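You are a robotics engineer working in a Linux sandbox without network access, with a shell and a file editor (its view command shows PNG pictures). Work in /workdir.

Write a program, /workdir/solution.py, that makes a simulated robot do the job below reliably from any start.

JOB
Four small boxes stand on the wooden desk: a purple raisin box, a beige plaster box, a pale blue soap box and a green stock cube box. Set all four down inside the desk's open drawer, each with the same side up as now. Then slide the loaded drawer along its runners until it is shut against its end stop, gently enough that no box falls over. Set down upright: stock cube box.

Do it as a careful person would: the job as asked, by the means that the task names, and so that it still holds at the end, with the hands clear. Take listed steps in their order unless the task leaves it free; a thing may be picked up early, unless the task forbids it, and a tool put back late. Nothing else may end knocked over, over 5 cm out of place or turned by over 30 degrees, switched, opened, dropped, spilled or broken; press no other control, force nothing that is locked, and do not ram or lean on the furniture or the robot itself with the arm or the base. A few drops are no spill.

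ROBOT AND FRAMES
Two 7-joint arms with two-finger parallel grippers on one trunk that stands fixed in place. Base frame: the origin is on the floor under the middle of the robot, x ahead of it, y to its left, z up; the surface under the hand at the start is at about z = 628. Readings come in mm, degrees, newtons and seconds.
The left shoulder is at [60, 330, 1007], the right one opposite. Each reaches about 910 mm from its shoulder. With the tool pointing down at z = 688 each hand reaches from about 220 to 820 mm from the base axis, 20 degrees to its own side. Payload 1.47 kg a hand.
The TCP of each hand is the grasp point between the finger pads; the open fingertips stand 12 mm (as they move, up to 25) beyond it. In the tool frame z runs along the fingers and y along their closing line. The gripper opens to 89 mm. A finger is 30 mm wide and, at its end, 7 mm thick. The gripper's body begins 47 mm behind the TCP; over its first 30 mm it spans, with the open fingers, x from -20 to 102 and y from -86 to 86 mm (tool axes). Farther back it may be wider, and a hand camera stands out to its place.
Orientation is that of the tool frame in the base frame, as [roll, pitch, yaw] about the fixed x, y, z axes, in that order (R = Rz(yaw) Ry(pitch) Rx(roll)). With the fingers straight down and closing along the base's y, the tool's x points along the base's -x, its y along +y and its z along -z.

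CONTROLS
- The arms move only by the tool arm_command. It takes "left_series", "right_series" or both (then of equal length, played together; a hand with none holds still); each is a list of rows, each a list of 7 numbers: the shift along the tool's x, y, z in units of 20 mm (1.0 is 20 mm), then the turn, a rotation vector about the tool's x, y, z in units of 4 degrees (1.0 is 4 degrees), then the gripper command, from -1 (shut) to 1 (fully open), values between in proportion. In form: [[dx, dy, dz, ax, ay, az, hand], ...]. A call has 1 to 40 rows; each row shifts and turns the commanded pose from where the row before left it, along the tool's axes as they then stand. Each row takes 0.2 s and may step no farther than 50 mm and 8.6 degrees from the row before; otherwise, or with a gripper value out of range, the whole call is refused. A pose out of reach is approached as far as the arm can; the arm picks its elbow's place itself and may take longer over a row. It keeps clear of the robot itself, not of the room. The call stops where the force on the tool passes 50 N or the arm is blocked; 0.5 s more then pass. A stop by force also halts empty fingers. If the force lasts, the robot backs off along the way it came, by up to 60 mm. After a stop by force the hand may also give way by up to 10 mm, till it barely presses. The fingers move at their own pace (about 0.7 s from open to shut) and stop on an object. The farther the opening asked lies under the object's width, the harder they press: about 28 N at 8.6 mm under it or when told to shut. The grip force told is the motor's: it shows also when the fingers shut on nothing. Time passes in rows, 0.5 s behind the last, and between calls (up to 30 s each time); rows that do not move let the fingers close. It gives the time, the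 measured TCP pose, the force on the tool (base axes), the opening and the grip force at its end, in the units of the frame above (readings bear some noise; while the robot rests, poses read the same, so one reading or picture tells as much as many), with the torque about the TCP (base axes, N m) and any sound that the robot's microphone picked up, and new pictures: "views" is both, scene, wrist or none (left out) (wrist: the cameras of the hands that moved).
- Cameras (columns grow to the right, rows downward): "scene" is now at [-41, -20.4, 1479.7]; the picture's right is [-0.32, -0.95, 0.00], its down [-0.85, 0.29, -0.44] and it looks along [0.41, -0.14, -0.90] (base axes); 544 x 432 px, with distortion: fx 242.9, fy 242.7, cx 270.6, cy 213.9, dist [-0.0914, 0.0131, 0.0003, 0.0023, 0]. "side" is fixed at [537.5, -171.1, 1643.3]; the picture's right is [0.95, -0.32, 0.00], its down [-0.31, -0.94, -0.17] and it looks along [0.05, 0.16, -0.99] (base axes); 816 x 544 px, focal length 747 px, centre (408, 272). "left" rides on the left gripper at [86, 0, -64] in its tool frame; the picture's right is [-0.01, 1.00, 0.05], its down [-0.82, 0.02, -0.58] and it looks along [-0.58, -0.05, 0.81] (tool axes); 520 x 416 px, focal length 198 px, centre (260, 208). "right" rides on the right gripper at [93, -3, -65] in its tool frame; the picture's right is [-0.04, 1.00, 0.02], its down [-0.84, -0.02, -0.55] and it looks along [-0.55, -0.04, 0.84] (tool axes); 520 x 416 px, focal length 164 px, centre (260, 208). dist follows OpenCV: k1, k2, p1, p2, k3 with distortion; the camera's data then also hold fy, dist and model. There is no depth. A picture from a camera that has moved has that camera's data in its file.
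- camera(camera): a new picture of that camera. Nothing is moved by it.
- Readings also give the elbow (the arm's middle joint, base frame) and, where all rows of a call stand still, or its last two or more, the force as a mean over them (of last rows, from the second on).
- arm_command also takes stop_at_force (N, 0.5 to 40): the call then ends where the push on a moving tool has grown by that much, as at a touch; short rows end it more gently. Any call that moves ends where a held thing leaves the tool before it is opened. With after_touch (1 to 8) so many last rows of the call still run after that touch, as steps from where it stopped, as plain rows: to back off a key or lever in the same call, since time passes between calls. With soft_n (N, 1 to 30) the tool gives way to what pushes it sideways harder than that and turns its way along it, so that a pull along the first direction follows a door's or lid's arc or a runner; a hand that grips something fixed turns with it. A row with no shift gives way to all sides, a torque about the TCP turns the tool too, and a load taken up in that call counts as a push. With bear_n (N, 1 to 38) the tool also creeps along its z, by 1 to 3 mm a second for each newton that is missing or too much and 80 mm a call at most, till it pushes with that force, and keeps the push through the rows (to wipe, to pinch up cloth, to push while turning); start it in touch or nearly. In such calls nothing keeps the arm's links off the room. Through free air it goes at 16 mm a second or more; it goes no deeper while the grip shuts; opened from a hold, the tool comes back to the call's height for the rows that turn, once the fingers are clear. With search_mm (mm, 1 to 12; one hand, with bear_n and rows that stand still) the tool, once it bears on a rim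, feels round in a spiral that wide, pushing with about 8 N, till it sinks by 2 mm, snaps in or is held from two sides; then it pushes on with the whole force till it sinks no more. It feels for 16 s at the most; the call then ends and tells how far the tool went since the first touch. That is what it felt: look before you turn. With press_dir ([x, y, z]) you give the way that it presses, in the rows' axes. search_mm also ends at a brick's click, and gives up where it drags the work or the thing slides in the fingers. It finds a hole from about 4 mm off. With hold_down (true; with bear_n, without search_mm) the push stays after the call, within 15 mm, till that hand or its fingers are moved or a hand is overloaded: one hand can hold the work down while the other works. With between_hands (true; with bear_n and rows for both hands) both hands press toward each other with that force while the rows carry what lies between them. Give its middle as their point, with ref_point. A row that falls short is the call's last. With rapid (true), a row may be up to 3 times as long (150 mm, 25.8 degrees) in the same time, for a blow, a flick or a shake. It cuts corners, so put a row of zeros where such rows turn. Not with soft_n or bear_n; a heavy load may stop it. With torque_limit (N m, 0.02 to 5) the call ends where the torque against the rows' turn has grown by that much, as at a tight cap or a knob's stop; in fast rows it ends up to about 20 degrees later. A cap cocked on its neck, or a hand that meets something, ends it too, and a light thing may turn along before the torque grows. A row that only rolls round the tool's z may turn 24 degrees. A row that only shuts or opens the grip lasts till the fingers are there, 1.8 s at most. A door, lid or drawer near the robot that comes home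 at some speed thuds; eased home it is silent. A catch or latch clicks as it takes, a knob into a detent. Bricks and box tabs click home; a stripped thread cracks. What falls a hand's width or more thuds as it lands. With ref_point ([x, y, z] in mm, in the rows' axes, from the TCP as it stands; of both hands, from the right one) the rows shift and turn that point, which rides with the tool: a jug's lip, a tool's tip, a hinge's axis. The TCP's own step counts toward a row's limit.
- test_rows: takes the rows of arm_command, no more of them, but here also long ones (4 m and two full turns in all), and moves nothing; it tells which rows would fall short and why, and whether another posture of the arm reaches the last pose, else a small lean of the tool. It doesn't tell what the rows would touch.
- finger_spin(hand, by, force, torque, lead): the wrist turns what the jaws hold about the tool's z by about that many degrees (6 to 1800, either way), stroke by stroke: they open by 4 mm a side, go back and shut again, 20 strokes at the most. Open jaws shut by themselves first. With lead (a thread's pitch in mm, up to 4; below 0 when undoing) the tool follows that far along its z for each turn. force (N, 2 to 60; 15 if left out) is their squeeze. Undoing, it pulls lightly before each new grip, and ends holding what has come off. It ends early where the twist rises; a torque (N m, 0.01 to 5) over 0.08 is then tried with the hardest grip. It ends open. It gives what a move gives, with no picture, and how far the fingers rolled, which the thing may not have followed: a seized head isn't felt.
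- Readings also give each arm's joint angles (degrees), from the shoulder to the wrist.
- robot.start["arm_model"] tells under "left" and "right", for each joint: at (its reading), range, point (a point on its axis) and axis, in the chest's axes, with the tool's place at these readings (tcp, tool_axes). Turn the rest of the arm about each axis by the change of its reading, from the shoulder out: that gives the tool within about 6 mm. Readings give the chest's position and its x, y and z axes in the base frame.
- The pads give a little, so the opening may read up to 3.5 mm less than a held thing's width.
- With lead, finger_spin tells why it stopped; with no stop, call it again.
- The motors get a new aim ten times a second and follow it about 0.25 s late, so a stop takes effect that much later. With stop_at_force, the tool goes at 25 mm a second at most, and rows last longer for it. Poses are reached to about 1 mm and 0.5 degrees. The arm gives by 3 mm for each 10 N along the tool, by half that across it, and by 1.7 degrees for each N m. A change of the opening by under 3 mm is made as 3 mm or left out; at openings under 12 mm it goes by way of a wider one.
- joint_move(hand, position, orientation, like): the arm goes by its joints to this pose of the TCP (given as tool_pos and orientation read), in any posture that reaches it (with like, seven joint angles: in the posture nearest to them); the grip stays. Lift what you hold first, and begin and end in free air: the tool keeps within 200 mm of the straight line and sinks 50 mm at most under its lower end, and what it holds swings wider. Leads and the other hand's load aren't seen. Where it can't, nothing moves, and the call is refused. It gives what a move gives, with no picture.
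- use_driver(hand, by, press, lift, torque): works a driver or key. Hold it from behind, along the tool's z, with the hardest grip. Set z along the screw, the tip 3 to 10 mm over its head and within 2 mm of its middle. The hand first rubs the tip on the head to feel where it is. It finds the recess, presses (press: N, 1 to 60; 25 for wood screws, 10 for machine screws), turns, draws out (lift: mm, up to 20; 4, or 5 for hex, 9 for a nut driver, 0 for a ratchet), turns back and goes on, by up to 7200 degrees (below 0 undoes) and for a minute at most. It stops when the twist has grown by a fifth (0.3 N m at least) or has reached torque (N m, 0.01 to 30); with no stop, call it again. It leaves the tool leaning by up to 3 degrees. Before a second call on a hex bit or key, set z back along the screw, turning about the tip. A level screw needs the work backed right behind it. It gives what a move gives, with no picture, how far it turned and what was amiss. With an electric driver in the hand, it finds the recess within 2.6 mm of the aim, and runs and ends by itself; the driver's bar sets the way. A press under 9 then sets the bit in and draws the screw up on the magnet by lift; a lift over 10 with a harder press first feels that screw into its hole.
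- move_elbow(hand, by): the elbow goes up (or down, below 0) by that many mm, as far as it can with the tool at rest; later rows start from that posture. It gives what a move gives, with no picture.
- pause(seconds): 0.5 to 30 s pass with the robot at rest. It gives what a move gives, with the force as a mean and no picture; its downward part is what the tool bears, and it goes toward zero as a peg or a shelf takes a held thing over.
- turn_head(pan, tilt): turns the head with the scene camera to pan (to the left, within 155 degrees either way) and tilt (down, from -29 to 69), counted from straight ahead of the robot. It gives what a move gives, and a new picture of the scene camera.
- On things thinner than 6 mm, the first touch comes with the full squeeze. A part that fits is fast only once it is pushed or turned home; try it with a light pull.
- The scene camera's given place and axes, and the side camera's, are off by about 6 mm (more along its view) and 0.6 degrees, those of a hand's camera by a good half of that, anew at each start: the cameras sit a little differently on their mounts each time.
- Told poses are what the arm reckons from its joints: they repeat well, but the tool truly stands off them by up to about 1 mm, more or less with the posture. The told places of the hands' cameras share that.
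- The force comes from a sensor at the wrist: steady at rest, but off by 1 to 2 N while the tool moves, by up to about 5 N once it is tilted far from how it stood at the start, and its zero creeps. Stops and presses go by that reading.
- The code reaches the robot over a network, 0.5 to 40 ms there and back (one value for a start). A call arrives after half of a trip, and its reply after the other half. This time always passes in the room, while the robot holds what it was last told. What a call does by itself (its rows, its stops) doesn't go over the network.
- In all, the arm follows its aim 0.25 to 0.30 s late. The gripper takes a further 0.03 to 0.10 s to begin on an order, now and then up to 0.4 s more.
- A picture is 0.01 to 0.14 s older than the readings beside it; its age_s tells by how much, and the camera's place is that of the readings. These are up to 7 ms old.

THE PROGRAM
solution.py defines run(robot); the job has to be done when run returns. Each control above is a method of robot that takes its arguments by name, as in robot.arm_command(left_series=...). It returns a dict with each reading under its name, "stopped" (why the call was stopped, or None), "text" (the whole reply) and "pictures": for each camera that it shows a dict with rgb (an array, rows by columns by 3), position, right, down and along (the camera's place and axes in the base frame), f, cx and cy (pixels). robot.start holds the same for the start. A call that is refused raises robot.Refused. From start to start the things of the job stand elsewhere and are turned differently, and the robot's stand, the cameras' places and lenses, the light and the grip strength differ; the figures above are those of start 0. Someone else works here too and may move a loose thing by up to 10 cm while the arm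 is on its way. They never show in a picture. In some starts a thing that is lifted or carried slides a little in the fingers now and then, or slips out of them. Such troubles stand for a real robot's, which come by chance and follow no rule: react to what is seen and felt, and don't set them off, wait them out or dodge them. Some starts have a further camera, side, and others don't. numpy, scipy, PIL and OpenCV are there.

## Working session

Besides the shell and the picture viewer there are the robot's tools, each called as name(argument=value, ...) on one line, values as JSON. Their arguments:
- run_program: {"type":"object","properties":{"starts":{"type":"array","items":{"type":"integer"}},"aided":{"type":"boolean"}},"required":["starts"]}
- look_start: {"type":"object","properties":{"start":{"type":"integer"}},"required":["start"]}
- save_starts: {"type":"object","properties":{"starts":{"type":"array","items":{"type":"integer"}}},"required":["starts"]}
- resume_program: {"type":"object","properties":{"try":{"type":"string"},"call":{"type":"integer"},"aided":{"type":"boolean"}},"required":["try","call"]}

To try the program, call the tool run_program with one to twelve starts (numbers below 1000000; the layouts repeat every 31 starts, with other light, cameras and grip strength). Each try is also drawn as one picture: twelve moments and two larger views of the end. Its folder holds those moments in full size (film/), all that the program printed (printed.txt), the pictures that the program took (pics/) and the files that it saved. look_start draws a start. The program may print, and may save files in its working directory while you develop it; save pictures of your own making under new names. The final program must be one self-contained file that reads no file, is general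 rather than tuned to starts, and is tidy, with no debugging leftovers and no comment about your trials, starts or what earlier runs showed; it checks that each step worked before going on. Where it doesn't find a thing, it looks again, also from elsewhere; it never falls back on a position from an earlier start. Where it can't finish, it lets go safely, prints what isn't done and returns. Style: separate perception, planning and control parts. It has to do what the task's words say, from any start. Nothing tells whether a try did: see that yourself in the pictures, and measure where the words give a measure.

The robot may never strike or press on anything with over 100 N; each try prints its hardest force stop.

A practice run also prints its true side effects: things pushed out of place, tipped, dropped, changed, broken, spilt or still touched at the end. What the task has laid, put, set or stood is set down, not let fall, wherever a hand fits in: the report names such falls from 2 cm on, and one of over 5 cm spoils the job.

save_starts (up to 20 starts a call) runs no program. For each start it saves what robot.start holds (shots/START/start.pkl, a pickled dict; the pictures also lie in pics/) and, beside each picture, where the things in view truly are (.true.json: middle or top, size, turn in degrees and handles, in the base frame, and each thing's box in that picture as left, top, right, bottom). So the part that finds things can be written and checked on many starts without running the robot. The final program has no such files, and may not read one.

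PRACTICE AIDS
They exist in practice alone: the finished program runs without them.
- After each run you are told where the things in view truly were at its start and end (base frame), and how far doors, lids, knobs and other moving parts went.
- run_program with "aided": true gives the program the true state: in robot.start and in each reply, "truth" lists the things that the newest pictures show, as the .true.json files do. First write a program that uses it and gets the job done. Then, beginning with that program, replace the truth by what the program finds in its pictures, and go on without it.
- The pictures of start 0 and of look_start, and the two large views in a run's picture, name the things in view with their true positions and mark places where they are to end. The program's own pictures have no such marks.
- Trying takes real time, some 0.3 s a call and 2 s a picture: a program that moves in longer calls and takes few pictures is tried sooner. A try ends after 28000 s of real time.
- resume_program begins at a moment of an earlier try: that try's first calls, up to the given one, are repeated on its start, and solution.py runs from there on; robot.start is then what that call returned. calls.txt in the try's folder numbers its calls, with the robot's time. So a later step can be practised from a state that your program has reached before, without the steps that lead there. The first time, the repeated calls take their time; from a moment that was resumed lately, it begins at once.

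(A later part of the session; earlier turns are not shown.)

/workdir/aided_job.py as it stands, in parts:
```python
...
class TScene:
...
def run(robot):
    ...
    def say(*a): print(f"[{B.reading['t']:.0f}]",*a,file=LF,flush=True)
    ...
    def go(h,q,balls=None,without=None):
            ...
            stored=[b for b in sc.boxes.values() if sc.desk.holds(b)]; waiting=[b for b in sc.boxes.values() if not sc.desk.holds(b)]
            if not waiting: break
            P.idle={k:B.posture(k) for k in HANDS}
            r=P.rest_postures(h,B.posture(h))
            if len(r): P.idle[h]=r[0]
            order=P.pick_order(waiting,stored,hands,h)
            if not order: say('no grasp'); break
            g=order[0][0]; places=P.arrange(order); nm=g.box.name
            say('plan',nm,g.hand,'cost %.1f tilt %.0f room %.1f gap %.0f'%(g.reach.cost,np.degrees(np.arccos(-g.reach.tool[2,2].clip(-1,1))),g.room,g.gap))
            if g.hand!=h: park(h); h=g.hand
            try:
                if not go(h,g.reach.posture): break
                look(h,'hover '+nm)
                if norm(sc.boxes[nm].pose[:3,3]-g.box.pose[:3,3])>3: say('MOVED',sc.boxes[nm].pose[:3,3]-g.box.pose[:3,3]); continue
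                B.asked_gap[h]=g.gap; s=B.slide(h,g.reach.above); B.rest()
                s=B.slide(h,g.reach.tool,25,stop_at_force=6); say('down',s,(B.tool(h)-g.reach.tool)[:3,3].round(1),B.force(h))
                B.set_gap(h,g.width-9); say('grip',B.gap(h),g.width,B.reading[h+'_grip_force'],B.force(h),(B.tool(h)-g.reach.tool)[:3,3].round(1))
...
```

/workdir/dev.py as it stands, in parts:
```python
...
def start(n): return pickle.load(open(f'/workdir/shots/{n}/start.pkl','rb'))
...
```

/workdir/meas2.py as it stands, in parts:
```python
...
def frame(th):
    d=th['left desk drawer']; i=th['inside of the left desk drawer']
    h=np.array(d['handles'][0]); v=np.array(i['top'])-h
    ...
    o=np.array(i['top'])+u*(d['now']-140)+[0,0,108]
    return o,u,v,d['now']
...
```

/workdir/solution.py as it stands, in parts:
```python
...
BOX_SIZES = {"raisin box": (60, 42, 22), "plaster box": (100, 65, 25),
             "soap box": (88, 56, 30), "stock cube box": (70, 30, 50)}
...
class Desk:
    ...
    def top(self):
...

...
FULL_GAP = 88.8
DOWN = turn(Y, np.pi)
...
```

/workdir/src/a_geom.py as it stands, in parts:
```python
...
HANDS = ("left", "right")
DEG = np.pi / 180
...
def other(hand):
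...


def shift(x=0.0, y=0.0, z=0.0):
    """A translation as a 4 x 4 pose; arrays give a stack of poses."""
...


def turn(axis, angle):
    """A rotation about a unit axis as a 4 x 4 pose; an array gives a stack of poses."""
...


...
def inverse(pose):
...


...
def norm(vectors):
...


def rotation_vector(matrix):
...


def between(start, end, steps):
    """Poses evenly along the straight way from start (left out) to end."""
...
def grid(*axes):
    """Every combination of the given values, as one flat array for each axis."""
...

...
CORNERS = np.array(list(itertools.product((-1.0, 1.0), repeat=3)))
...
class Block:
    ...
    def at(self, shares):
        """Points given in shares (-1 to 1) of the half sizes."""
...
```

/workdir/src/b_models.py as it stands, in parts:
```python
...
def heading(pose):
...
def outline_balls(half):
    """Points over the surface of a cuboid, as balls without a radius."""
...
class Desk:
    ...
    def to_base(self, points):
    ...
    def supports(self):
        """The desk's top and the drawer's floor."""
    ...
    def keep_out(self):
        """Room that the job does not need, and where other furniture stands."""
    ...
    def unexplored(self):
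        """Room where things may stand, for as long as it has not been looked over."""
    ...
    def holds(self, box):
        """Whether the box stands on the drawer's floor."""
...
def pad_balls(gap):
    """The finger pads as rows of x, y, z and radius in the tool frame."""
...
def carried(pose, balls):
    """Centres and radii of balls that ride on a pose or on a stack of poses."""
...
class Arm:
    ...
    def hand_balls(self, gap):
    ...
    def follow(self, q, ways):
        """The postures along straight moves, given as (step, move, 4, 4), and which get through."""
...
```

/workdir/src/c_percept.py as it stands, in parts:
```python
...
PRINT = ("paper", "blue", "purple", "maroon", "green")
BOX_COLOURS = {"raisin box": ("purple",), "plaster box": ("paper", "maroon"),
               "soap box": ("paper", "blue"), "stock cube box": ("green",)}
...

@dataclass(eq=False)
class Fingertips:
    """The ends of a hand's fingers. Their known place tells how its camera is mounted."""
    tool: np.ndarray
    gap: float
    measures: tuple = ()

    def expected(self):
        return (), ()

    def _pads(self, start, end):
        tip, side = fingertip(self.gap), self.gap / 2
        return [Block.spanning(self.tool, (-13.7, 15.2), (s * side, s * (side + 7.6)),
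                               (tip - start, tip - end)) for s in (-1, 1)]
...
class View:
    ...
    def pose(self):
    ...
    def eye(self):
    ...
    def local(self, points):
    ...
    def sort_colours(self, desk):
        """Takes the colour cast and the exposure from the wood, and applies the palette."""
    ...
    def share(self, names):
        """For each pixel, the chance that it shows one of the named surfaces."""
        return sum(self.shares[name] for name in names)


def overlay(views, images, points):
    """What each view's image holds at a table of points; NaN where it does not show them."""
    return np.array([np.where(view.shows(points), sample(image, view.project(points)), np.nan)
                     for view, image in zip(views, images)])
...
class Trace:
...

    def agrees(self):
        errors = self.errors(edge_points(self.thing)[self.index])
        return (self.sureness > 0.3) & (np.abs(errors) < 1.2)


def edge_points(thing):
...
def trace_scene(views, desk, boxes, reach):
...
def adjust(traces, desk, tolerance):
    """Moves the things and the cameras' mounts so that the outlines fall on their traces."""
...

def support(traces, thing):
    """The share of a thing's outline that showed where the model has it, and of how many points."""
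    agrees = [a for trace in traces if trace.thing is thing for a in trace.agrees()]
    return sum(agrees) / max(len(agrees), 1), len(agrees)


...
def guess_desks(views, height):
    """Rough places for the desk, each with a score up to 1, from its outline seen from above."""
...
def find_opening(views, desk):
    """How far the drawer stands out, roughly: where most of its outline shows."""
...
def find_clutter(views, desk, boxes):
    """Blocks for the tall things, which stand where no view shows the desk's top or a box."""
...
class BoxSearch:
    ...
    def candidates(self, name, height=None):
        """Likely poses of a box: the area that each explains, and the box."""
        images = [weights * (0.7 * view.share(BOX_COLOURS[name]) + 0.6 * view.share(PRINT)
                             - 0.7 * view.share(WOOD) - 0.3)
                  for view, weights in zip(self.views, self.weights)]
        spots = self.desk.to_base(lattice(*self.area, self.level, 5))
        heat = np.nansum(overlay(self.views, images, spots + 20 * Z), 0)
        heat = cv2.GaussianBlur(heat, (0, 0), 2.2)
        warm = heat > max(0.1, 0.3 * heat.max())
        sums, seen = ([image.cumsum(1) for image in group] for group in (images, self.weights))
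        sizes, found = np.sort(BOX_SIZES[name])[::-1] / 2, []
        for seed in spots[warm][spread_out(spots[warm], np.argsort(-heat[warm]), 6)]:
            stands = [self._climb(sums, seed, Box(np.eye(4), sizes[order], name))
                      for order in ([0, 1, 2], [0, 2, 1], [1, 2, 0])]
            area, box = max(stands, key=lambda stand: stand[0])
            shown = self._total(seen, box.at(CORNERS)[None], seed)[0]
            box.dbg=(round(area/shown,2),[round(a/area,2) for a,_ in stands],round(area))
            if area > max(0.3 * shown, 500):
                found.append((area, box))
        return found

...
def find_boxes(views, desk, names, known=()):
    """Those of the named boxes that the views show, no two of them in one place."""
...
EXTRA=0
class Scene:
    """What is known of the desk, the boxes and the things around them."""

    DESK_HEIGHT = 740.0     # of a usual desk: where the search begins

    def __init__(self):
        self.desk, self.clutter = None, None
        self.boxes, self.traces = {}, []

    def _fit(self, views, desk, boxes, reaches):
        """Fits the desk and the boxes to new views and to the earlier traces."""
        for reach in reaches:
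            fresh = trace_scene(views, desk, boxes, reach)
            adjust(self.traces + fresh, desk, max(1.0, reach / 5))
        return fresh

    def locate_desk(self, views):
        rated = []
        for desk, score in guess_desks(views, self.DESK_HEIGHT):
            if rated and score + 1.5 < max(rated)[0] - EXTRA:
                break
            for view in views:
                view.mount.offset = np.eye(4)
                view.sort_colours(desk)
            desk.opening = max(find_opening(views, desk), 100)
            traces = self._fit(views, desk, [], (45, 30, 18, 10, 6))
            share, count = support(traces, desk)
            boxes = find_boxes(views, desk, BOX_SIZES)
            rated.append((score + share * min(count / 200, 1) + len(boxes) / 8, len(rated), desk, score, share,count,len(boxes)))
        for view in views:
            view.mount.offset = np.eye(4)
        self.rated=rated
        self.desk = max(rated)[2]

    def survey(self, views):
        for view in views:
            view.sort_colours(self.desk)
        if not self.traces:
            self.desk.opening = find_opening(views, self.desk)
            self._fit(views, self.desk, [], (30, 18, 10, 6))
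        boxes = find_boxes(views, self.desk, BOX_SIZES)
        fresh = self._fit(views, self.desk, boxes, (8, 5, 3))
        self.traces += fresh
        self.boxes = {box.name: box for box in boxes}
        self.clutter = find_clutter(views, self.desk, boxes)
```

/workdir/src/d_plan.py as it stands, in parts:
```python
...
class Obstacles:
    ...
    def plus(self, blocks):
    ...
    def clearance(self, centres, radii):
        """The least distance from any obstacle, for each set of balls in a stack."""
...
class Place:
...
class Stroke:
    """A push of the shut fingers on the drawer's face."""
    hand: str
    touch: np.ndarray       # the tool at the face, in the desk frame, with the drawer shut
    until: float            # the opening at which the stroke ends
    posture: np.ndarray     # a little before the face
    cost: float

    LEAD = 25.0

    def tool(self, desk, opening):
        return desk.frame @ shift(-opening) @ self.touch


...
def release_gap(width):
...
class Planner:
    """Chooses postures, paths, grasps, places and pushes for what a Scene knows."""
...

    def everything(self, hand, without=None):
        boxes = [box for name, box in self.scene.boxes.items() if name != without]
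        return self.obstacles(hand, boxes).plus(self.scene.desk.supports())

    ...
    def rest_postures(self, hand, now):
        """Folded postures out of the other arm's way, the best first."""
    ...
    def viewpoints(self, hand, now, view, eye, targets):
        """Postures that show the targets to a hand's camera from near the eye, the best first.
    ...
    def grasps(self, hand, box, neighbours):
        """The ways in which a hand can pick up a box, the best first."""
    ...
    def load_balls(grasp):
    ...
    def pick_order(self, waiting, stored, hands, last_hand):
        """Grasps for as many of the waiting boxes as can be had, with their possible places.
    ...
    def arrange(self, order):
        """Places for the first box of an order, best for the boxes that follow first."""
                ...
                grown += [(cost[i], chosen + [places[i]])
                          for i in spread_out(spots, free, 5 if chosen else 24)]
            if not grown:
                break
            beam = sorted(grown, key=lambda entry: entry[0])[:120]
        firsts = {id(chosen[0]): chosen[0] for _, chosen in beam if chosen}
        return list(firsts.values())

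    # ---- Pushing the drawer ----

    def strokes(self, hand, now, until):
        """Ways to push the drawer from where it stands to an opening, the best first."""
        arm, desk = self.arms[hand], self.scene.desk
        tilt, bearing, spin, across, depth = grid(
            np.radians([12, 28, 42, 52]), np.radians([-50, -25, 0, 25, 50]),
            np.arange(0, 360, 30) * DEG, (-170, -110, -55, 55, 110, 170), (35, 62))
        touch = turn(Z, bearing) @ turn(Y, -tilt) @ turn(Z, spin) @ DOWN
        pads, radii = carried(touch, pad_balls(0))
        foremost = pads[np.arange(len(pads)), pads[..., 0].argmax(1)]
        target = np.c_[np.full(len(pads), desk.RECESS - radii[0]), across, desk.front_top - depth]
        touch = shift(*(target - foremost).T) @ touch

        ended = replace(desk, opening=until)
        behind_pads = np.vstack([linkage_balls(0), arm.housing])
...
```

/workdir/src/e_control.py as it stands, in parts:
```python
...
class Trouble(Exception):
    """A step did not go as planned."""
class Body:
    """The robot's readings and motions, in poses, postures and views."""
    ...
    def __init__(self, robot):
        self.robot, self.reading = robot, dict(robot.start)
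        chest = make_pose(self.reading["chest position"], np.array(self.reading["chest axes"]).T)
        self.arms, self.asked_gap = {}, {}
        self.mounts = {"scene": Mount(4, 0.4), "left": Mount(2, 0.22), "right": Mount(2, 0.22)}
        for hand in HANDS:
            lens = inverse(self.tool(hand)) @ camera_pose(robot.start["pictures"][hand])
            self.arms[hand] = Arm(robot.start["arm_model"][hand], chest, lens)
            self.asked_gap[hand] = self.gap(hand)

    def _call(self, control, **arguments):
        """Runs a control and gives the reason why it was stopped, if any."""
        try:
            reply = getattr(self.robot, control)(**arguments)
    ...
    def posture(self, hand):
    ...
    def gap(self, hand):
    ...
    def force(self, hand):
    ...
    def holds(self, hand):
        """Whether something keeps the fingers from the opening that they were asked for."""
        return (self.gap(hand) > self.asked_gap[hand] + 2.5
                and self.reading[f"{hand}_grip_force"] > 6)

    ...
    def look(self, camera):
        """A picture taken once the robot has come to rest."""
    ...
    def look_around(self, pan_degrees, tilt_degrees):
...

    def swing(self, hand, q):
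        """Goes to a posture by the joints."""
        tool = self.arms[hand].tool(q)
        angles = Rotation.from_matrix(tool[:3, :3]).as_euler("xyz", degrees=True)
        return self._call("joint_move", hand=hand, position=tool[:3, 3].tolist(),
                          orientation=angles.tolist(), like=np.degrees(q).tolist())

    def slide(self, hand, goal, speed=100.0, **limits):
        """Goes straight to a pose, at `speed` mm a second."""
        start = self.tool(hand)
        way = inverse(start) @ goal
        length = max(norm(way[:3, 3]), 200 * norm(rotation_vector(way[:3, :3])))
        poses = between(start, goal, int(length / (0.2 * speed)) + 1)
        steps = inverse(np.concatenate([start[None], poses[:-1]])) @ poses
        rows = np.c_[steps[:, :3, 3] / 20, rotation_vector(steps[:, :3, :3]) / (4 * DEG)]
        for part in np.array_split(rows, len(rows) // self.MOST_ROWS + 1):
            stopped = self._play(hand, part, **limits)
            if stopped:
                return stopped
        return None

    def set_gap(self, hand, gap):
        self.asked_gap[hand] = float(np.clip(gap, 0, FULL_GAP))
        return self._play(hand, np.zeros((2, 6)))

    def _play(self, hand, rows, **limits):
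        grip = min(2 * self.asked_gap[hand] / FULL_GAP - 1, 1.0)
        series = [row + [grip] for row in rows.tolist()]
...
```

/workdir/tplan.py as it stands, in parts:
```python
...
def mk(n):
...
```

View /workdir/v/a.png

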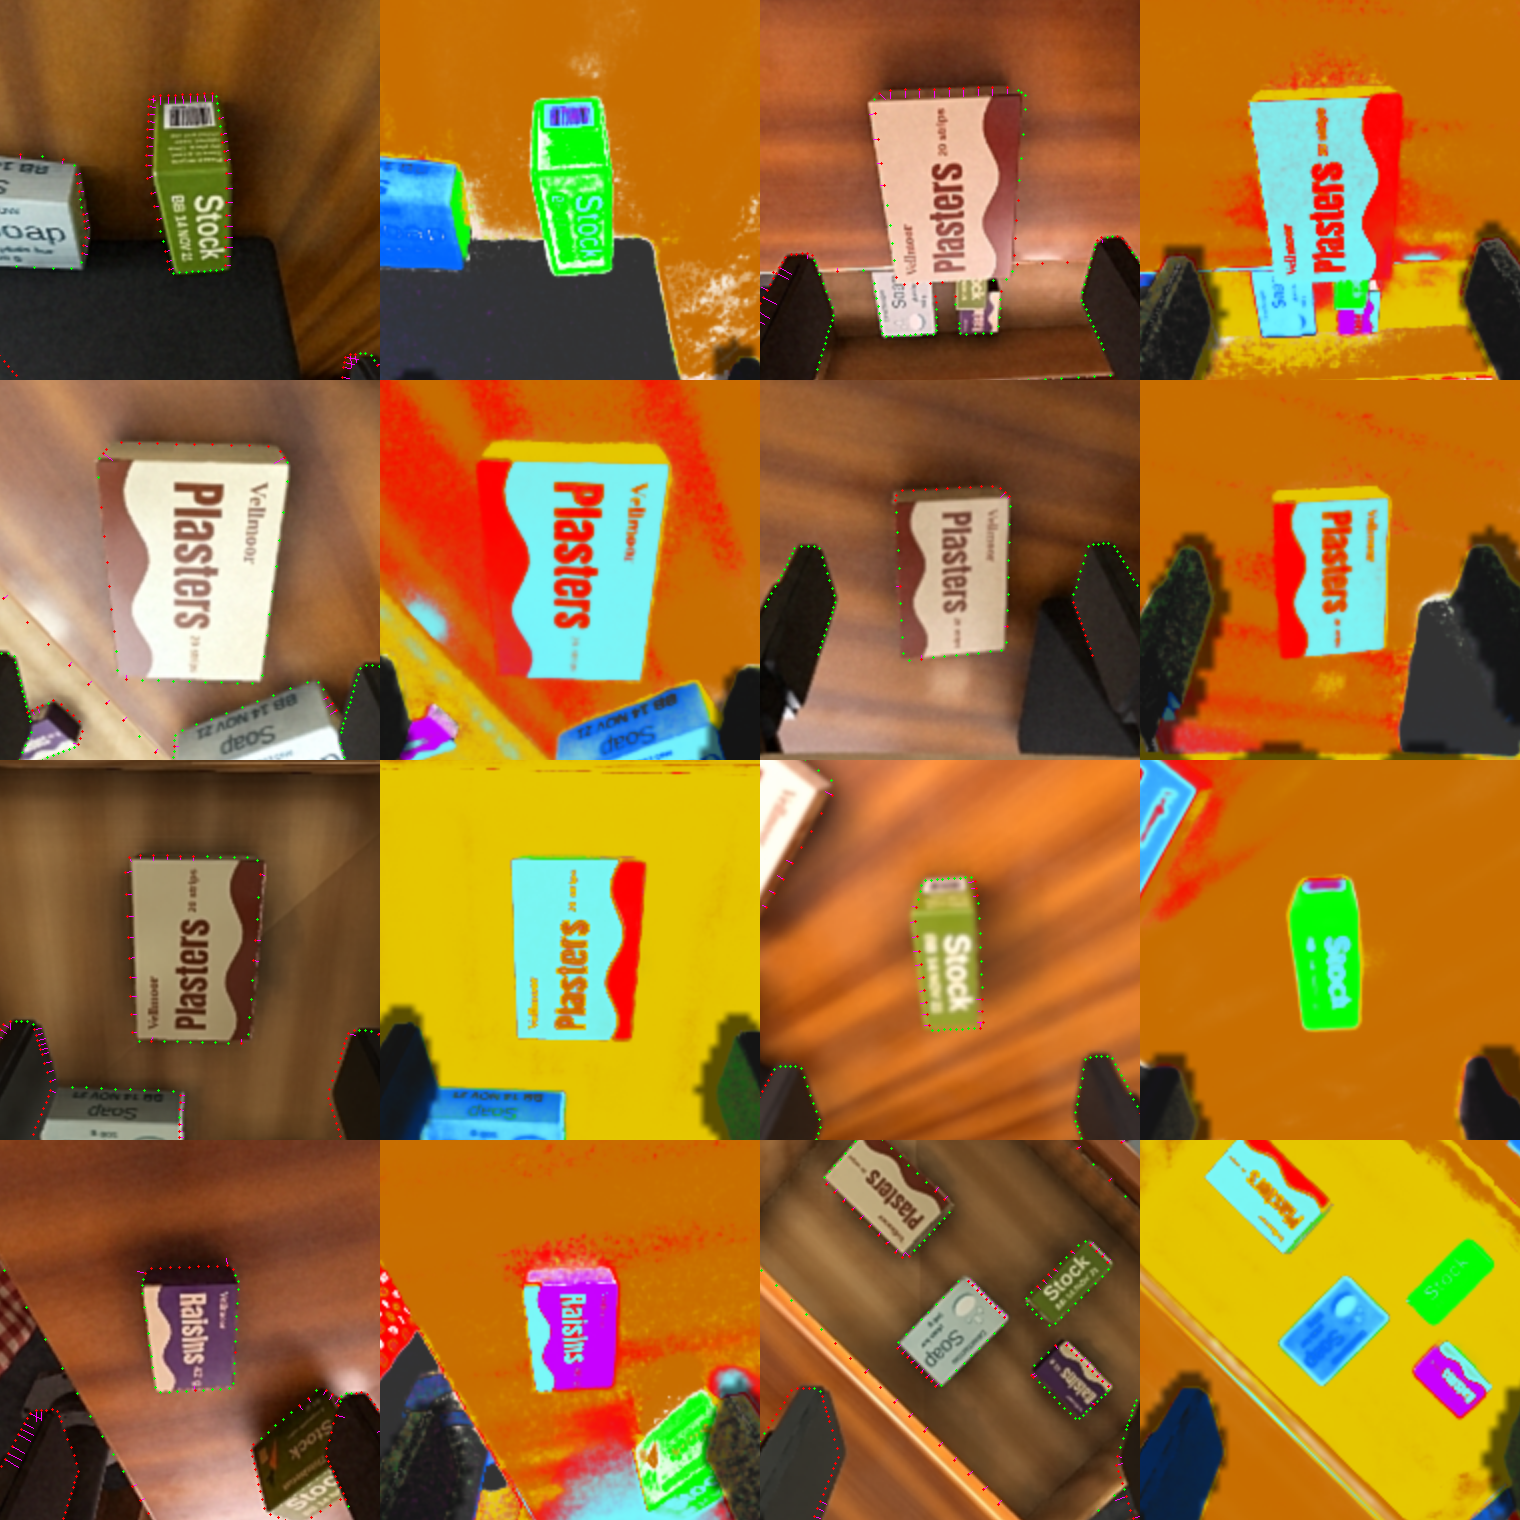

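```bash
cd /workdir && python - <<'E'
p='src/c_percept.py'; s=open(p).read()
s=s[:s.index('EXTRA=0')]+'''class Scene:
    """What is known of the desk, the boxes and the things around them."""

    DESK_HEIGHT = 740.0     # of a usual desk: where the search begins

    def __init__(self):
        self.desk, self.clutter = None, []
        self.boxes, self.traces = {}, []

    def waiting(self):
        """The boxes that still have to be picked up."""
        return [box for box in self.boxes.values() if box not in self.stored()]

    def stored(self):
        return [box for box in self.boxes.values() if self.desk.holds(box) and box.right_way_up]

    def missing(self):
        return [name for name in BOX_SIZES if name not in self.boxes]

    def _fit(self, views, desk, boxes, reaches):
        """Fits the desk and the boxes to new views and to the earlier traces."""
        for reach in reaches:
            fresh = trace_scene(views, desk, boxes, reach)
            adjust(self.traces + fresh, desk, max(1.0, reach / 5))
        return fresh

    def locate_desk(self, views):
        """Finds the desk in views from afar, and tells whether they leave no doubt."""
        best = 0.0
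        for desk, score in guess_desks(views, self.DESK_HEIGHT):
            if score + 1.5 < best:
                break
            for view in views:
                view.sort_colours(desk)
            desk.opening = max(find_opening(views, desk), 100)
            share, count = support(self._fit(views, desk, [], (45, 30, 18, 10, 6)), desk)
            score += share * min(count / 200, 1) + len(find_boxes(views, desk, BOX_SIZES)) / 8
            if score > best:
                best, self.desk, self.clutter = score, desk, desk.unexplored()
            for view in views:
                view.mount.offset = np.eye(4)
        return best > 1.6

    def survey(self, views):
        """Finds the boxes and the clutter in views from several sides."""
        desk = self.desk
        for view in views:
            view.sort_colours(desk)
        if not self.traces:
            desk.opening = find_opening(views, desk)
            self._fit(views, desk, [], (30, 18, 10, 6))
        known = list(self.boxes.values())
        traces = trace_scene(views, desk, known, 4)
        stayed = [box for box in known for share, count in [support(traces, box, 2.5)]
                  if share > 0.7 or count < 12]
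        found = find_boxes(views, desk, sorted(set(BOX_SIZES) - {b.name for b in stayed}), stayed)
        fresh = self._fit(views, desk, stayed + found, (8, 5, 3))
        doubtful = [box for box in found if support(fresh, box)[0] < 0.42]
        self.traces += [trace for trace in fresh if trace.thing not in doubtful]
        self.boxes = {box.name: box for box in stayed + found if box not in doubtful}
        self.clutter = find_clutter(views, desk, stayed + found)

    def confirms(self, view, box, least_share):
        """Whether a close view shows the box where it is thought to be. If so, it is taken in."""
        view.sort_colours(self.desk)
        twin = replace(box)
        others = [b for b in self.boxes.values() if b is not box]
        for reach in (9, 5, 3):
            fresh = [trace for trace in trace_scene([view], self.desk, others + [twin], reach)
                     if trace.thing is twin]
            adjust(self.traces + fresh, self.desk, max(1.0, reach / 5))
        share, count = support(fresh, twin, 1.8)
        moved = norm(twin.at(CORNERS) - box.at(CORNERS)).max()
        say('confirm', box.name, round(share, 2), count, round(moved, 1))  #DEV
        if count >= 12 and (share < least_share or moved > 7):
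            return False
        self.traces += [replace(trace, thing=box) for trace in fresh]
        adjust(self.traces, self.desk, 1.0)
        return True
'''
s=s.replace('''    def agrees(self):
        errors = self.errors(edge_points(self.thing)[self.index])
        return (self.sureness > 0.3) & (np.abs(errors) < 1.2)''','''    def agrees(self, tolerance=1.2):
        errors = self.errors(edge_points(self.thing)[self.index])
        return (self.sureness > 0.3) & (np.abs(errors) < tolerance)''')
s=s.replace("def support(traces, thing):","def support(traces, thing, tolerance=1.2):").replace("for a in trace.agrees()]","for a in trace.agrees(tolerance)]")
s=s.replace("            box.dbg=(round(area/shown,2),[round(a/area,2) for a,_ in stands],round(area))\n","")
open(p,'w').write(s)
E
grep -n "class View" -A28 src/c_percept.py | head -5; grep -n "view\.\(rgb\|tones\|share\|rays\|unmasked\|brownness\)" src/*.py | wc -l
```

```text
89:class View:
90-    """One picture, with its camera and with the robot's own parts masked out."""
91-
92-    STRIDE = 4
93-
6
```

```bash
cd /workdir && python - <<'E'
p='src/c_percept.py'; s=open(p).read()
s=s.replace('''        return sum(self.shares[name] for name in names)
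''','''        return sum(self.shares[name] for name in names)

    def drop_image(self):
        """Frees the pixels; what was traced in them needs only the camera."""
        self.rgb = self.tones = self.shares = None
''')
s=s.replace('''        self.clutter = find_clutter(views, desk, stayed + found)
''','''        self.clutter = find_clutter(views, desk, stayed + found)
        say('survey', [(b.name[:3], round(support(fresh, b)[0], 2), support(fresh, b)[1], 'new' if b in found else 'old') for b in stayed + found])  #DEV
''')
open(p,'w').write(s)

p='src/d_plan.py'; s=open(p).read()
s=s.replace('''@dataclass
class Stroke:''','''@dataclass
class Drag:
    """A box drawn over the desk by fingertips that press on its top."""
    hand: str
    box: Box
    reach: Reach
    move: np.ndarray

    GAP = 12.0


@dataclass
class Stroke:''')
s=s.replace('''    # ---- Pushing the drawer ----
''','''    # ---- Freeing a box that cannot be gripped where it stands ----

    def drag(self, hand, box, neighbours):
        """A way to draw the box to where the hand can grip it, or None."""
        arm, balls = self.arms[hand], self.arms[hand].hand_balls(Drag.GAP)
        tilt, bearing = grid(np.radians([0, 20, 35, 45, 54, -20, -35, -45, -54]),
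                             np.arange(0, 360, 15) * DEG)
        tools = turn(Z, bearing) @ turn(Y, tilt) @ DOWN
        pads, radii = carried(tools, pad_balls(Drag.GAP) * (1, 0, 1, 1))
        lowest = pads[..., 2:] < pads[..., 2:].min(1, keepdims=True) + 0.1
        touch = (pads * lowest).sum(1) / lowest.sum(1) - radii[0] * Z
        tools = shift(*(box.middle + box.half[2] * Z - touch).T) @ tools
        obstacles = self.obstacles(hand, neighbours)
        solid = obstacles.plus(self.scene.desk.supports())
        clear = solid.clearance(*carried(tools, balls)) > 6
        reaches = self.reaches(hand, tools[clear], 45, (tilt[clear] / (30 * DEG)) ** 2,
                               arm.hand_balls(FULL_GAP), obstacles.plus([box]))
        reaches = sorted(reaches.values(), key=lambda reach: reach.cost)
        for move in self._free_moves(hand, box, obstacles)[:12] if reaches else ():
            if not self.grasps(hand, replace(box, pose=move @ box.pose), neighbours):
                continue
            for reach in reaches:
                way = between(reach.tool, move @ reach.tool, 4)
                postures, through = arm.follow(reach.posture[None], way[:, None])
                if through[0] and self.room(hand, postures, balls, solid).min() > 6:
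                    return Drag(hand, box, reach, move)
        return None

    def _free_moves(self, hand, box, obstacles):
        """Shifts of a box that keep it on the desk and meet nothing, the most promising first."""
        desk = self.scene.desk
        length, bearing = grid((40, 75, 110), np.arange(0, 360, 15) * DEG)
        moves = shift(*(length * [np.cos(heading(box.pose) + bearing),
                                  np.sin(heading(box.pose) + bearing)]))
        ways = np.array([between(box.pose, move @ box.pose, 10) for move in moves])
        outline = outline_balls(box.half)
        room = obstacles.clearance(*carried(ways, outline))
        ends = ways[:, -1, :3, 3]
        x, y, _ = desk.local(ends).T
        steady = (np.abs(np.c_[np.cos(bearing), np.sin(bearing)]) * 1.3 * box.half[2] < box.half[:2]).all(1)
        free = room.min(1) > min(obstacles.clearance(*carried(box.pose[None], outline))[0], 6) - 1
        good = steady & free & (x > 25) & (y < desk.left_end - 25)
        cost = norm(ends - self.arms[hand].shoulder) - 3 * np.minimum(room[:, -1], 35) + 0.3 * length
        return moves[good][np.argsort(cost[good])]

    # ---- Pushing the drawer ----
''')
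open(p,'w').write(s)
E
cat > src/f_job.py <<'E'


class Motions:
    """Moves one hand at a time along planned ways, and does the steps that touch things."""

    def __init__(self, body, scene):
        self.body, self.scene = body, scene
        self.planner = Planner(body.arms, scene)
        self.hand = None    # the one at work

    def plan(self, as_parked=False):
        """The planner, told where the arms are, or that the working one can make way."""
        planner, hand = self.planner, self.hand
        planner.idle = {h: self.body.posture(h) for h in HANDS}
        if as_parked:
            planner.idle[hand] = [*planner.rest_postures(hand, planner.idle[hand]), planner.idle[hand]][0]
        return planner

    def travel(self, postures, grasp=None):
        """Goes to the first of the postures that has a clear way. Gives its index, or None."""
        body, hand = self.body, self.hand
        balls = body.arms[hand].hand_balls(body.gap(hand))
        if grasp:
            balls = np.vstack([balls, self.planner.load_balls(grasp)])
        for index, goal in enumerate(postures):
            for _ in range(3):
                planner, now = self.plan(), body.posture(hand)
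                obstacles = planner.everything(hand)
                if planner.room(hand, now[None], balls, obstacles)[0] < -15:
                    say('stuck', hand)  #DEV
                    return None
                path = planner.path(hand, now, goal, balls, obstacles)
                if path is None:
                    say('no path', hand)  #DEV
                    break
                if self._follow(path, grasp):
                    return index
        return None

    def _follow(self, path, grasp):
        """Tells whether the arm kept near enough to the path to go it to the end."""
        body, hand = self.body, self.hand
        for q in path:
            stopped = body.swing(hand, q)
            if grasp and not body.holds(hand):
                raise Trouble(f"the {grasp.box.name} slipped out of the fingers")
            if stopped:
                raise Trouble(f"the {hand} arm was stopped on its way: {stopped}")
            if np.abs(body.posture(hand) - q).max() > 4 * DEG: say('off', np.degrees(body.posture(hand) - q).round(), q is path[-1])  #DEV
            if np.abs(body.posture(hand) - q).max() > 6 * DEG and q is not path[-1]:
                return False
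        return True

    def park(self):
        now = self.body.posture(self.hand)
        postures = self.plan().rest_postures(self.hand, now)
        return any(np.abs(q - now).max() < 4 * DEG for q in postures) or self.travel(postures) is not None

    def use(self, hand):
        if hand != self.hand:
            self.park()
            self.hand = hand

    def view(self, eye, xs, ys, z):
        """A view of a level rectangle from near the eye, both in the desk frame, or None."""
        body, desk, hand = self.body, self.scene.desk, self.hand
        targets = desk.to_base(np.array(grid(np.linspace(*xs, 6), np.linspace(*ys, 6), [z])).T)
        postures = self.plan().viewpoints(hand, body.posture(hand), body.first_views[hand],
                                          desk.to_base(eye), targets)
        return None if self.travel(postures[:3]) is None else body.look(hand)

    def _hover(self, hand, box, reach, least_share):
        """Goes above a box and looks at it. Gives the reach, corrected by what was seen."""
        self.use(hand)
        planned = box.pose
        if self.travel([reach.posture]) is None:
            raise Trouble(f"there is no clear way to the {box.name}")
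        self._check(box, least_share)
        correction = box.pose @ inverse(planned)
        return replace(reach, tool=correction @ reach.tool, above=correction @ reach.above)

    def _check(self, box, least_share):
        view = self.body.look(self.hand)
        confirmed = self.scene.confirms(view, box, least_share)
        view.drop_image()
        dev_errors(self.scene, [box])  #DEV
        if not confirmed and least_share > 0:
            raise Trouble(f"the {box.name} does not show where it was expected")

    def _sink(self, goal, speed, force):
        """Goes down to a pose or till it touches, and gives the height that is left."""
        self.body.slide(self.hand, goal, speed, stop_at_force=force)
        return self.body.tool(self.hand)[2, 3] - goal[2, 3]

    def _rise(self, reach):
        """Goes straight up, and on to the reach's standoff."""
        body, hand = self.body, self.hand
        now = body.tool(hand)
        body.slide(hand, shift(z=max(reach.above[2, 3] - now[2, 3], 0)) @ now, 60)
        if norm(body.tool(hand)[:3, 3] - reach.standoff[:3, 3]) > 4:
            body.slide(hand, reach.standoff, 60)

    def pick(self, grasp, least_share):
        body, hand, box = self.body, grasp.hand, grasp.box
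        reach = self._hover(hand, box, grasp.reach, least_share)
        try:
            body.set_gap(hand, grasp.gap)
            body.slide(hand, reach.above)
            if self._sink(reach.tool, 25, 6) > 3:
                raise Trouble(f"the fingers met something on their way round the {box.name}")
            self._check(box, least_share / 2)
            body.set_gap(hand, grasp.width - 9)
            say('grip', body.gap(hand), round(grasp.width, 1), body.reading[hand + '_grip_force'], body.force(hand))  #DEV
            if not body.holds(hand) or body.gap(hand) > grasp.width + 5:
                body.set_gap(hand, grasp.gap)
                raise Trouble(f"the fingers did not close on the {box.name} as expected")
            del self.scene.boxes[box.name]
        finally:
            self._rise(reach)
        if not body.holds(hand):
            raise Trouble(f"the {box.name} slipped out of the fingers")

    def put(self, grasp, places):
        """Sets the held box down at the first of the places that takes it, and gives that place."""
        body, hand = self.body, self.hand
        for place in places:
            reach = place.reach
            if self.travel([reach.posture], grasp) is None:
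                continue
            dev_held(body, hand, grasp)  #DEV
            body.slide(hand, reach.above)
            below = shift(z=-8) @ reach.tool
            if self._sink(shift(z=10) @ reach.tool, 25, 5) < 2:
                left = self._sink(below, 7, 3)
            else:
                left = self._sink(below, 7, 10)     # a box that hangs askew is pressed level
            say('set', round(left - 8, 1), body.force(hand), body.gap(hand))  #DEV
            held = body.holds(hand)
            if left < 26 or not held:
                body.set_gap(hand, release_gap(grasp.width))
            self._rise(reach)
            if not held:
                raise Trouble(f"the {grasp.box.name} slipped out of the fingers")
            if left < 26:
                body.set_gap(hand, FULL_GAP)
                self.scene.boxes[place.box.name] = place.box
                self._check(place.box, 0.5)
                return place
        return None

    def drag(self, drag, least_share):
        body, hand = self.body, drag.hand
        reach = self._hover(hand, drag.box, drag.reach, least_share)
        body.set_gap(hand, drag.GAP)
        body.slide(hand, reach.above)
        on_top = 1 < self._sink(shift(z=-8) @ reach.tool, 12, 3) < 15
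        if on_top:
            now = body.tool(hand)
            body.slide(hand, drag.move @ now, 20, bear_n=5, press_dir=(-now[2, :3]).tolist())
        body.slide(hand, shift(z=45) @ body.tool(hand), 60)
        body.set_gap(hand, FULL_GAP)
        if not on_top:
            raise Trouble(f"the fingertips did not land on the {drag.box.name}")

    def push(self, stroke):
        """Does a stroke, and tells whether the drawer's end stop was felt."""
        body, hand, desk = self.body, stroke.hand, self.scene.desk
        inward = desk.frame[:3, 0]

        def opening():
            return (stroke.tool(desk, 0) - body.tool(hand))[:3, 3] @ inward

        def pressure():
            return (unloaded - body.force(hand)) @ inward

        body.slide(hand, stroke.tool(desk, desk.opening + stroke.LEAD), 40)
        unloaded, at_stop = body.force(hand), False
        body.slide(hand, stroke.tool(desk, desk.opening - 8), 15, stop_at_force=40)
        body.slide(hand, stroke.tool(desk, max(stroke.until, 15)), 25,
                   stop_at_force=float(np.clip(45 - pressure(), 8, 25)))
        enough = min(max(pressure(), 0) + 12, 46)
        say('pushed', round(opening(), 1), round(pressure(), 1))  #DEV
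        for _ in range(0 if stroke.until else 4):
            before = opening()
            stopped = body.slide(hand, stroke.tool(desk, before - 28), 4,
                                 stop_at_force=float(np.clip(enough - pressure(), 4, 40)))
            say('end', round(opening(), 1), round(pressure(), 1), bool(stopped), 'heard' in body.reading['text'])  #DEV
            if before - opening() < 1.5 or opening() < -15:
                at_stop = bool(stopped) and abs(opening()) < 15
                break
        self.scene.drawer_moved(0.0 if at_stop else opening())
        body.slide(hand, stroke.tool(desk, opening() + 40), 40)
        return at_stop


# ======================================================================================
# The job
# ======================================================================================

class Job:
    # In the desk frame: where to look from, and the x range, y range and height to look at.
    SURVEY = [((50, 150, 340), (-200, 330), (-100, 300), 0),
              ((-120, 30, 300), (-300, 50), (-230, 230), -40),
              ((270, 170, 300), (0, 350), (-100, 290), 0)]
    FRONT_VIEW = ((-220, 30, 160), (-120, 50), (-230, 230), -40)
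    ELSEWHERE = np.array([(0, 0, 0), (-70, 60, -50), (20, -90, 40), (-60, -40, 90)])

    def __init__(self, robot):
        self.body, self.scene = Body(robot), Scene()
        self.motions = Motions(self.body, self.scene)
        self.hands = []     # those that are free to move
        self.shut = False

    def run(self):
        self.find_desk()
        self.choose_hands()
        self.load_drawer()
        self.shut_drawer()

    def find_desk(self):
        views = list(self.body.first_views.values())
        for heads in ([], [(0, 50), (35, 55), (-35, 55)], [(80, 55), (-80, 55)]):
            views += [self.body.look_around(*head) for head in heads]
            if self.scene.locate_desk(views):
                dev_errors(self.scene, [])  #DEV
                return
        raise Trouble("the desk with the open drawer was not found")

    def choose_hands(self):
        """Parks the farther arm, and leaves the nearer one at work."""
        body, desk, motions = self.body, self.scene.desk, self.motions
        middle, furniture = desk.to_base([60, 100, 0]), Obstacles(desk.keep_out())
        for hand in sorted(HANDS, key=lambda h: norm(body.arms[h].shoulder - middle)):
            balls = body.arms[hand].hand_balls(FULL_GAP)
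            if motions.planner.room(hand, body.posture(hand)[None], balls, furniture)[0] > 0:
                motions.hand = hand
                if not self.hands or motions.park():
                    self.hands.append(hand)
        if not self.hands:
            raise Trouble("neither arm has room to move")
        motions.hand = self.hands[0]

    def survey(self):
        """Looks the desk and the drawer over, again from elsewhere while a box is missing."""
        for offset in self.ELSEWHERE:
            views = [self.motions.view(eye + offset, *sight) for eye, *sight in self.SURVEY]
            views = [view for view in views if view]
            if len(views) > 1:
                self.scene.survey(views)
                dev_errors(self.scene, self.scene.boxes.values())  #DEV
                for view in views:
                    view.drop_image()
                if not self.scene.missing():
                    return
            elif len(self.hands) > 1:
                self.motions.use(other(self.motions.hand))

    def load_drawer(self):
        """Stores box after box, till a survey shows them all in the drawer."""
        approaches = dict.fromkeys(BOX_SIZES, 0)
        for _ in range(12):
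            try:
                self.survey()
                if not self.scene.waiting():
                    break
                while self.scene.waiting() and self.store_one(approaches):
                    pass
            except Trouble as trouble:
                print(f"Looking again, as {trouble}.")
                say('TROUBLE', trouble)  #DEV
                self.free_hand()
        if len(self.scene.stored()) < len(BOX_SIZES):
            raise Trouble("not all boxes could be stored")

    def store_one(self, approaches):
        """Stores the easiest box, or else draws one free. Tells whether one was stored."""
        scene, motions = self.scene, self.motions
        planner = motions.plan(as_parked=True)
        order = planner.pick_order(scene.waiting(), scene.stored(), self.hands, motions.hand)
        if not order:
            for box, hand in itertools.product(scene.waiting(), self.hands):
                drag = planner.drag(hand, box, [b for b in scene.boxes.values() if b is not box])
                if drag:
                    say('drag', box.name, hand, drag.move[:3, 3], drag.reach.tool[:3, 2])  #DEV
                    motions.drag(drag, 0.3)
                    return False
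            raise Trouble("no box can be gripped")
        grasp, places = order[0][0], planner.arrange(order)
        say('plan', grasp.box.name, grasp.hand, 'cost %.1f tilt %.0f room %.1f gap %.0f' % (grasp.reach.cost, np.degrees(np.arccos(-grasp.reach.tool[2, 2].clip(-1, 1))), grasp.room, grasp.gap))  #DEV
        least_share = 0.6 - 0.3 * approaches[grasp.box.name]
        approaches[grasp.box.name] += 1
        motions.pick(grasp, least_share)
        back = Place(replace(grasp.box), grasp.reach)
        if motions.put(grasp, places[:4] + [back]) in (back, None):
            raise Trouble(f"the {grasp.box.name} could not be set down in the drawer")
        return True

    def free_hand(self):
        """Opens the working hand; what it still holds is first lowered onto what lies beneath."""
        body, hand = self.body, self.motions.hand
        if body.holds(hand):
            now = body.tool(hand)
            if not body.slide(hand, shift(z=-250) @ now, 25, stop_at_force=5):
                raise Trouble("there is nothing beneath the box to set it on")
            body.set_gap(hand, release_gap(body.gap(hand)))
            body.slide(hand, now, 60)
        body.set_gap(hand, FULL_GAP)

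    def shut_drawer(self):
        body, scene, motions = self.body, self.scene, self.motions
        for offset in self.ELSEWHERE:
            planner = motions.plan(as_parked=True)
            strokes = planner.best_strokes(self.hands, motions.hand, body.posture(motions.hand))
            if not strokes:
                raise Trouble("the drawer's face is out of reach")
            motions.use(strokes[0].hand)
            body.set_gap(motions.hand, 0)
            index = motions.travel([stroke.posture for stroke in strokes[:8]])
            if index is None:
                raise Trouble("there is no clear way to the drawer's face")
            say('stroke', strokes[index].hand, strokes[index].until, round(strokes[index].cost, 1), strokes[index].touch[:3, 2:].T.round(1).ravel())  #DEV
            at_stop = motions.push(strokes[index])
            body.set_gap(motions.hand, FULL_GAP)
            eye, *sight = self.FRONT_VIEW
            view = motions.view(eye + offset / 3, *sight) or body.look("scene")
            scene.measure_opening(view)
            say('opening seen', scene.desk.opening, at_stop)  #DEV
            if at_stop and scene.desk.opening < 15:
                self.shut = True
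                return
        raise Trouble("the drawer does not come to its end stop")

    def withdraw(self):
        if self.hands:
            self.free_hand()
            self.motions.park()

    def left_to_do(self):
        stored = [box.name for box in self.scene.stored()]
        steps = [f"the {name} is not in the drawer" for name in BOX_SIZES if name not in stored]
        return steps + ([] if self.shut else ["the drawer is not shut"])


def run(robot):
    job = Job(robot)
    dev_begin(job)  #DEV
    for step in (job.run, job.withdraw):
        try:
            step()
        except Trouble as trouble:
            print(f"Giving up, as {trouble}.")
    left = job.left_to_do()
    print("Not done: " + "; ".join(left) + "." if left else "All four boxes are in the shut drawer.")
E
python - <<'E'
p='/workdir/src/c_percept.py'; s=open(p).read()
s+='''
    def drawer_moved(self, opening):
        """The drawer takes its boxes along, and what was traced before no longer holds."""
        move = shift(*(self.desk.opening - opening) * self.desk.frame[:3, 0])
        for box in self.stored():
            box.pose = move @ box.pose
        self.desk.opening, self.traces = opening, []

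    def measure_opening(self, view):
        view.sort_colours(self.desk)
        self.drawer_moved(find_opening([view], self.desk))
'''
open(p,'w').write(s)
p='/workdir/src/d_plan.py'; s=open(p).read()
s=s.replace('''    def strokes(self, hand, now, until):''','''    def best_strokes(self, hands, working, posture):
        """Strokes of one hand that take the drawer as far as it can be pushed in one go."""
        for until in self.scene.desk.opening * np.array([0, 0.35, 0.6, 0.8]):
            found = [stroke for hand in hands for stroke in
                     self.strokes(hand, posture if hand == working else self.idle[hand], until)]
            if found:
                best = min(found, key=lambda stroke: stroke.cost + (stroke.hand != working))
                return [stroke for stroke in found if stroke.hand == best.hand]
        return []

    def strokes(self, hand, now, until):''')
s=s.replace('''    def everything(self, hand, without=None):
        boxes = [box for name, box in self.scene.boxes.items() if name != without]
        return self.obstacles(hand, boxes).plus(self.scene.desk.supports())''','''    def everything(self, hand):
        return self.obstacles(hand, self.scene.boxes.values()).plus(self.scene.desk.supports())''')
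s=s.replace("@dataclass\nclass Place:","@dataclass(eq=False)\nclass Place:")
s=s.replace("np.radians([12, 28, 42, 52])","np.radians([0, 12, 28, 42, 52])").replace("LEAD = 25.0","LEAD = 20.0").replace("(35, 62))","(22, 40, 62))")
open(p,'w').write(s)
p='/workdir/src/e_control.py'; s=open(p).read()
s=s.replace('''            self.asked_gap[hand] = self.gap(hand)

''','''            self.asked_gap[hand] = self.gap(hand)
        self.first_views = {camera: self.view(camera, robot.start["pictures"][camera])
                            for camera in self.mounts}

''',1)
a=s.index('    def swing'); b=s.index('    def set_gap')
s=s[:a]+'''    def swing(self, hand, q):
        """Goes to a posture by the joints or, if that is refused, along the tool's way there."""
        way = self.arms[hand].tool(np.linspace(self.posture(hand), q, 12))
        angles = Rotation.from_matrix(way[-1, :3, :3]).as_euler("xyz", degrees=True)
        try:
            return self._call("joint_move", hand=hand, position=way[-1, :3, 3].tolist(),
                              orientation=angles.tolist(), like=np.degrees(q).tolist())
        except Trouble:
            say('joint_move refused')  #DEV
            return self.slide(hand, way[1:])

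    def slide(self, hand, goals, speed=100.0, **limits):
        """Goes straight to a pose, or through a stack of poses, at `speed` mm a second."""
        poses = [self.tool(hand)]
        for goal in goals.reshape(-1, 4, 4):
            way = inverse(poses[-1]) @ goal
            length = max(norm(way[:3, 3]), 200 * norm(rotation_vector(way[:3, :3])))
            poses.extend(between(poses[-1], goal, int(length / (0.2 * speed)) + 1))
        steps = inverse(poses[:-1]) @ poses[1:]
        rows = np.c_[steps[:, :3, 3] / 20, rotation_vector(steps[:, :3, :3]) / (4 * DEG)]
        for part in np.array_split(rows, len(rows) // self.MOST_ROWS + 1):
            stopped = self._play(hand, part, **limits)
            if stopped:
                return stopped
        return None

'''+s[b:]
open(p,'w').write(s)
E
cat > t19.py <<'E'
from tplan import *
for n in (map(int,sys.argv[1:]) if sys.argv[1:] else range(40)):
    P,sc,arms=mk(n); hands=[]; t0=time.time()
    for h in HANDS:
        for q in P.rest_postures(h,P.idle[h]):
            if P.room(h,P.idle[h][None],arms[h].hand_balls(89),P.everything(h))[0]>0 and P.path(h,P.idle[h],q,arms[h].hand_balls(89),P.everything(h)): P.idle[h]=q; hands.append(h); break
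    o=f'{n} {hands} op{sc.desk.opening:.0f}'
    if n==26:
        b=sc.boxes['plaster box']
        for h in hands:
            d=P.drag(h,b,[]); print(d and (d.move[:3,3],d.reach.tool[:3,2],d.reach.cost))
    sc.boxes={}
    for k in range(4):
        s=P.best_strokes(hands,hands[0],P.idle[hands[0]])
        if not s: o+=' NONE'; break
        ok=[P.path(x.hand,P.idle[x.hand],x.posture,arms[x.hand].hand_balls(0),P.everything(x.hand)) is not None for x in s[:2]]
        o+=f' | {s[0].hand[0]} until {s[0].until:.0f} n{len(s)} c{s[0].cost:.1f} z{s[0].touch[2,3]:.0f} {"" if all(ok) else ok}'; sc.desk.opening=s[0].until
        if not s[0].until: break
    print(o.replace("['left', 'right']",''),f'{time.time()-t0:.1f}s')
E
python t19.py
```

```text
0  op278 | l until 97 n186 c1.3 z-35  | l until 0 n66 c1.9 z-63  1.6s
1  op275 | l until 0 n108 c1.8 z-68  0.5s
2  op211 | l until 74 n489 c1.3 z-31  | l until 0 n88 c2.0 z-63  1.8s
3  op229 | r until 0 n225 c1.5 z-68  0.7s
4  op267 | l until 0 n157 c1.5 z-68  0.7s
5  op267 | r until 0 n192 c1.7 z-63  0.4s
6  op224 | r until 0 n234 c1.6 z-68  0.5s
7  op229 | l until 0 n120 c1.5 z-68  0.5s
8 ['right'] op200 | r until 0 n141 c1.8 z-63  0.3s
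9  op206 | r until 0 n223 c1.5 z-68  0.7s
10  op294 | l until 103 n244 c1.3 z-31  | l until 0 n89 c2.0 z-90  1.5s
11  op226 | l until 0 n69 c1.8 z-85  0.5s
12  op247 | l until 0 n74 c2.4 z-85  0.7s
13  op255 | l until 0 n32 c2.6 z-83  0.6s
14  op225 | l until 0 n105 c1.7 z-63  0.5s
15  op276 | l until 0 n117 c1.8 z-68  0.5s
16  op228 | l until 0 n50 c2.4 z-65  0.6s
17  op289 | l until 0 n118 c1.9 z-68  0.6s
18  op235 | l until 82 n298 c1.1 z-35  | l until 0 n68 c2.1 z-90  1.7s
19  op277 | l until 97 n8 c3.0 z-31  | r until 0 n78 c1.6 z-63  1.6s
20  op200 | l until 0 n15 c3.2 z-83 [False, True] 1.6s
21  op233 | r until 0 n120 c2.1 z-68  0.5s
22  op292 | l until 0 n28 c3.0 z-90  0.5s
23  op200 | l until 0 n77 c1.8 z-85  0.5s
24  op256 | l until 90 n376 c1.3 z-31  | l until 0 n90 c2.0 z-90  1.6s
25  op280 | l until 0 n35 c2.6 z-85  0.5s
(array([-99.7,  46.5,   0. ]), array([ 0.3, -0.1, -0.9]), np.float64(0.9521489185119818))
(array([-109.6,   -9.6,    0. ]), array([ 0.6,  0.1, -0.8]), np.float64(1.4335481946193422))
26  op294 | l until 0 n1 c3.8 z-61  0.9s
27  op210 | r until 0 n33 c1.6 z-63  0.6s
28  op292 | r until 0 n180 c1.7 z-63  0.4s
29  op254 | l until 0 n109 c1.6 z-68  0.5s
30  op200 | r until 0 n159 c2.1 z-63  0.4s
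31  op278 | l until 97 n185 c1.1 z-35  | l until 0 n66 c1.8 z-63  1.4s
32  op275 | l until 0 n108 c1.8 z-68  0.5s
33  op211 | l until 74 n529 c1.3 z-31  | l until 0 n83 c2.0 z-63  1.8s
34  op229 | r until 0 n205 c1.5 z-68  0.7s
35  op267 | l until 0 n147 c1.5 z-68  0.7s
36  op267 | r until 0 n209 c1.7 z-63  0.4s
37  op224 | r until 0 n231 c1.6 z-68  0.7s
38  op229 | l until 0 n120 c1.5 z-68  0.6s
39 ['right'] op200 | r until 0 n141 c1.8 z-63  0.3s
```

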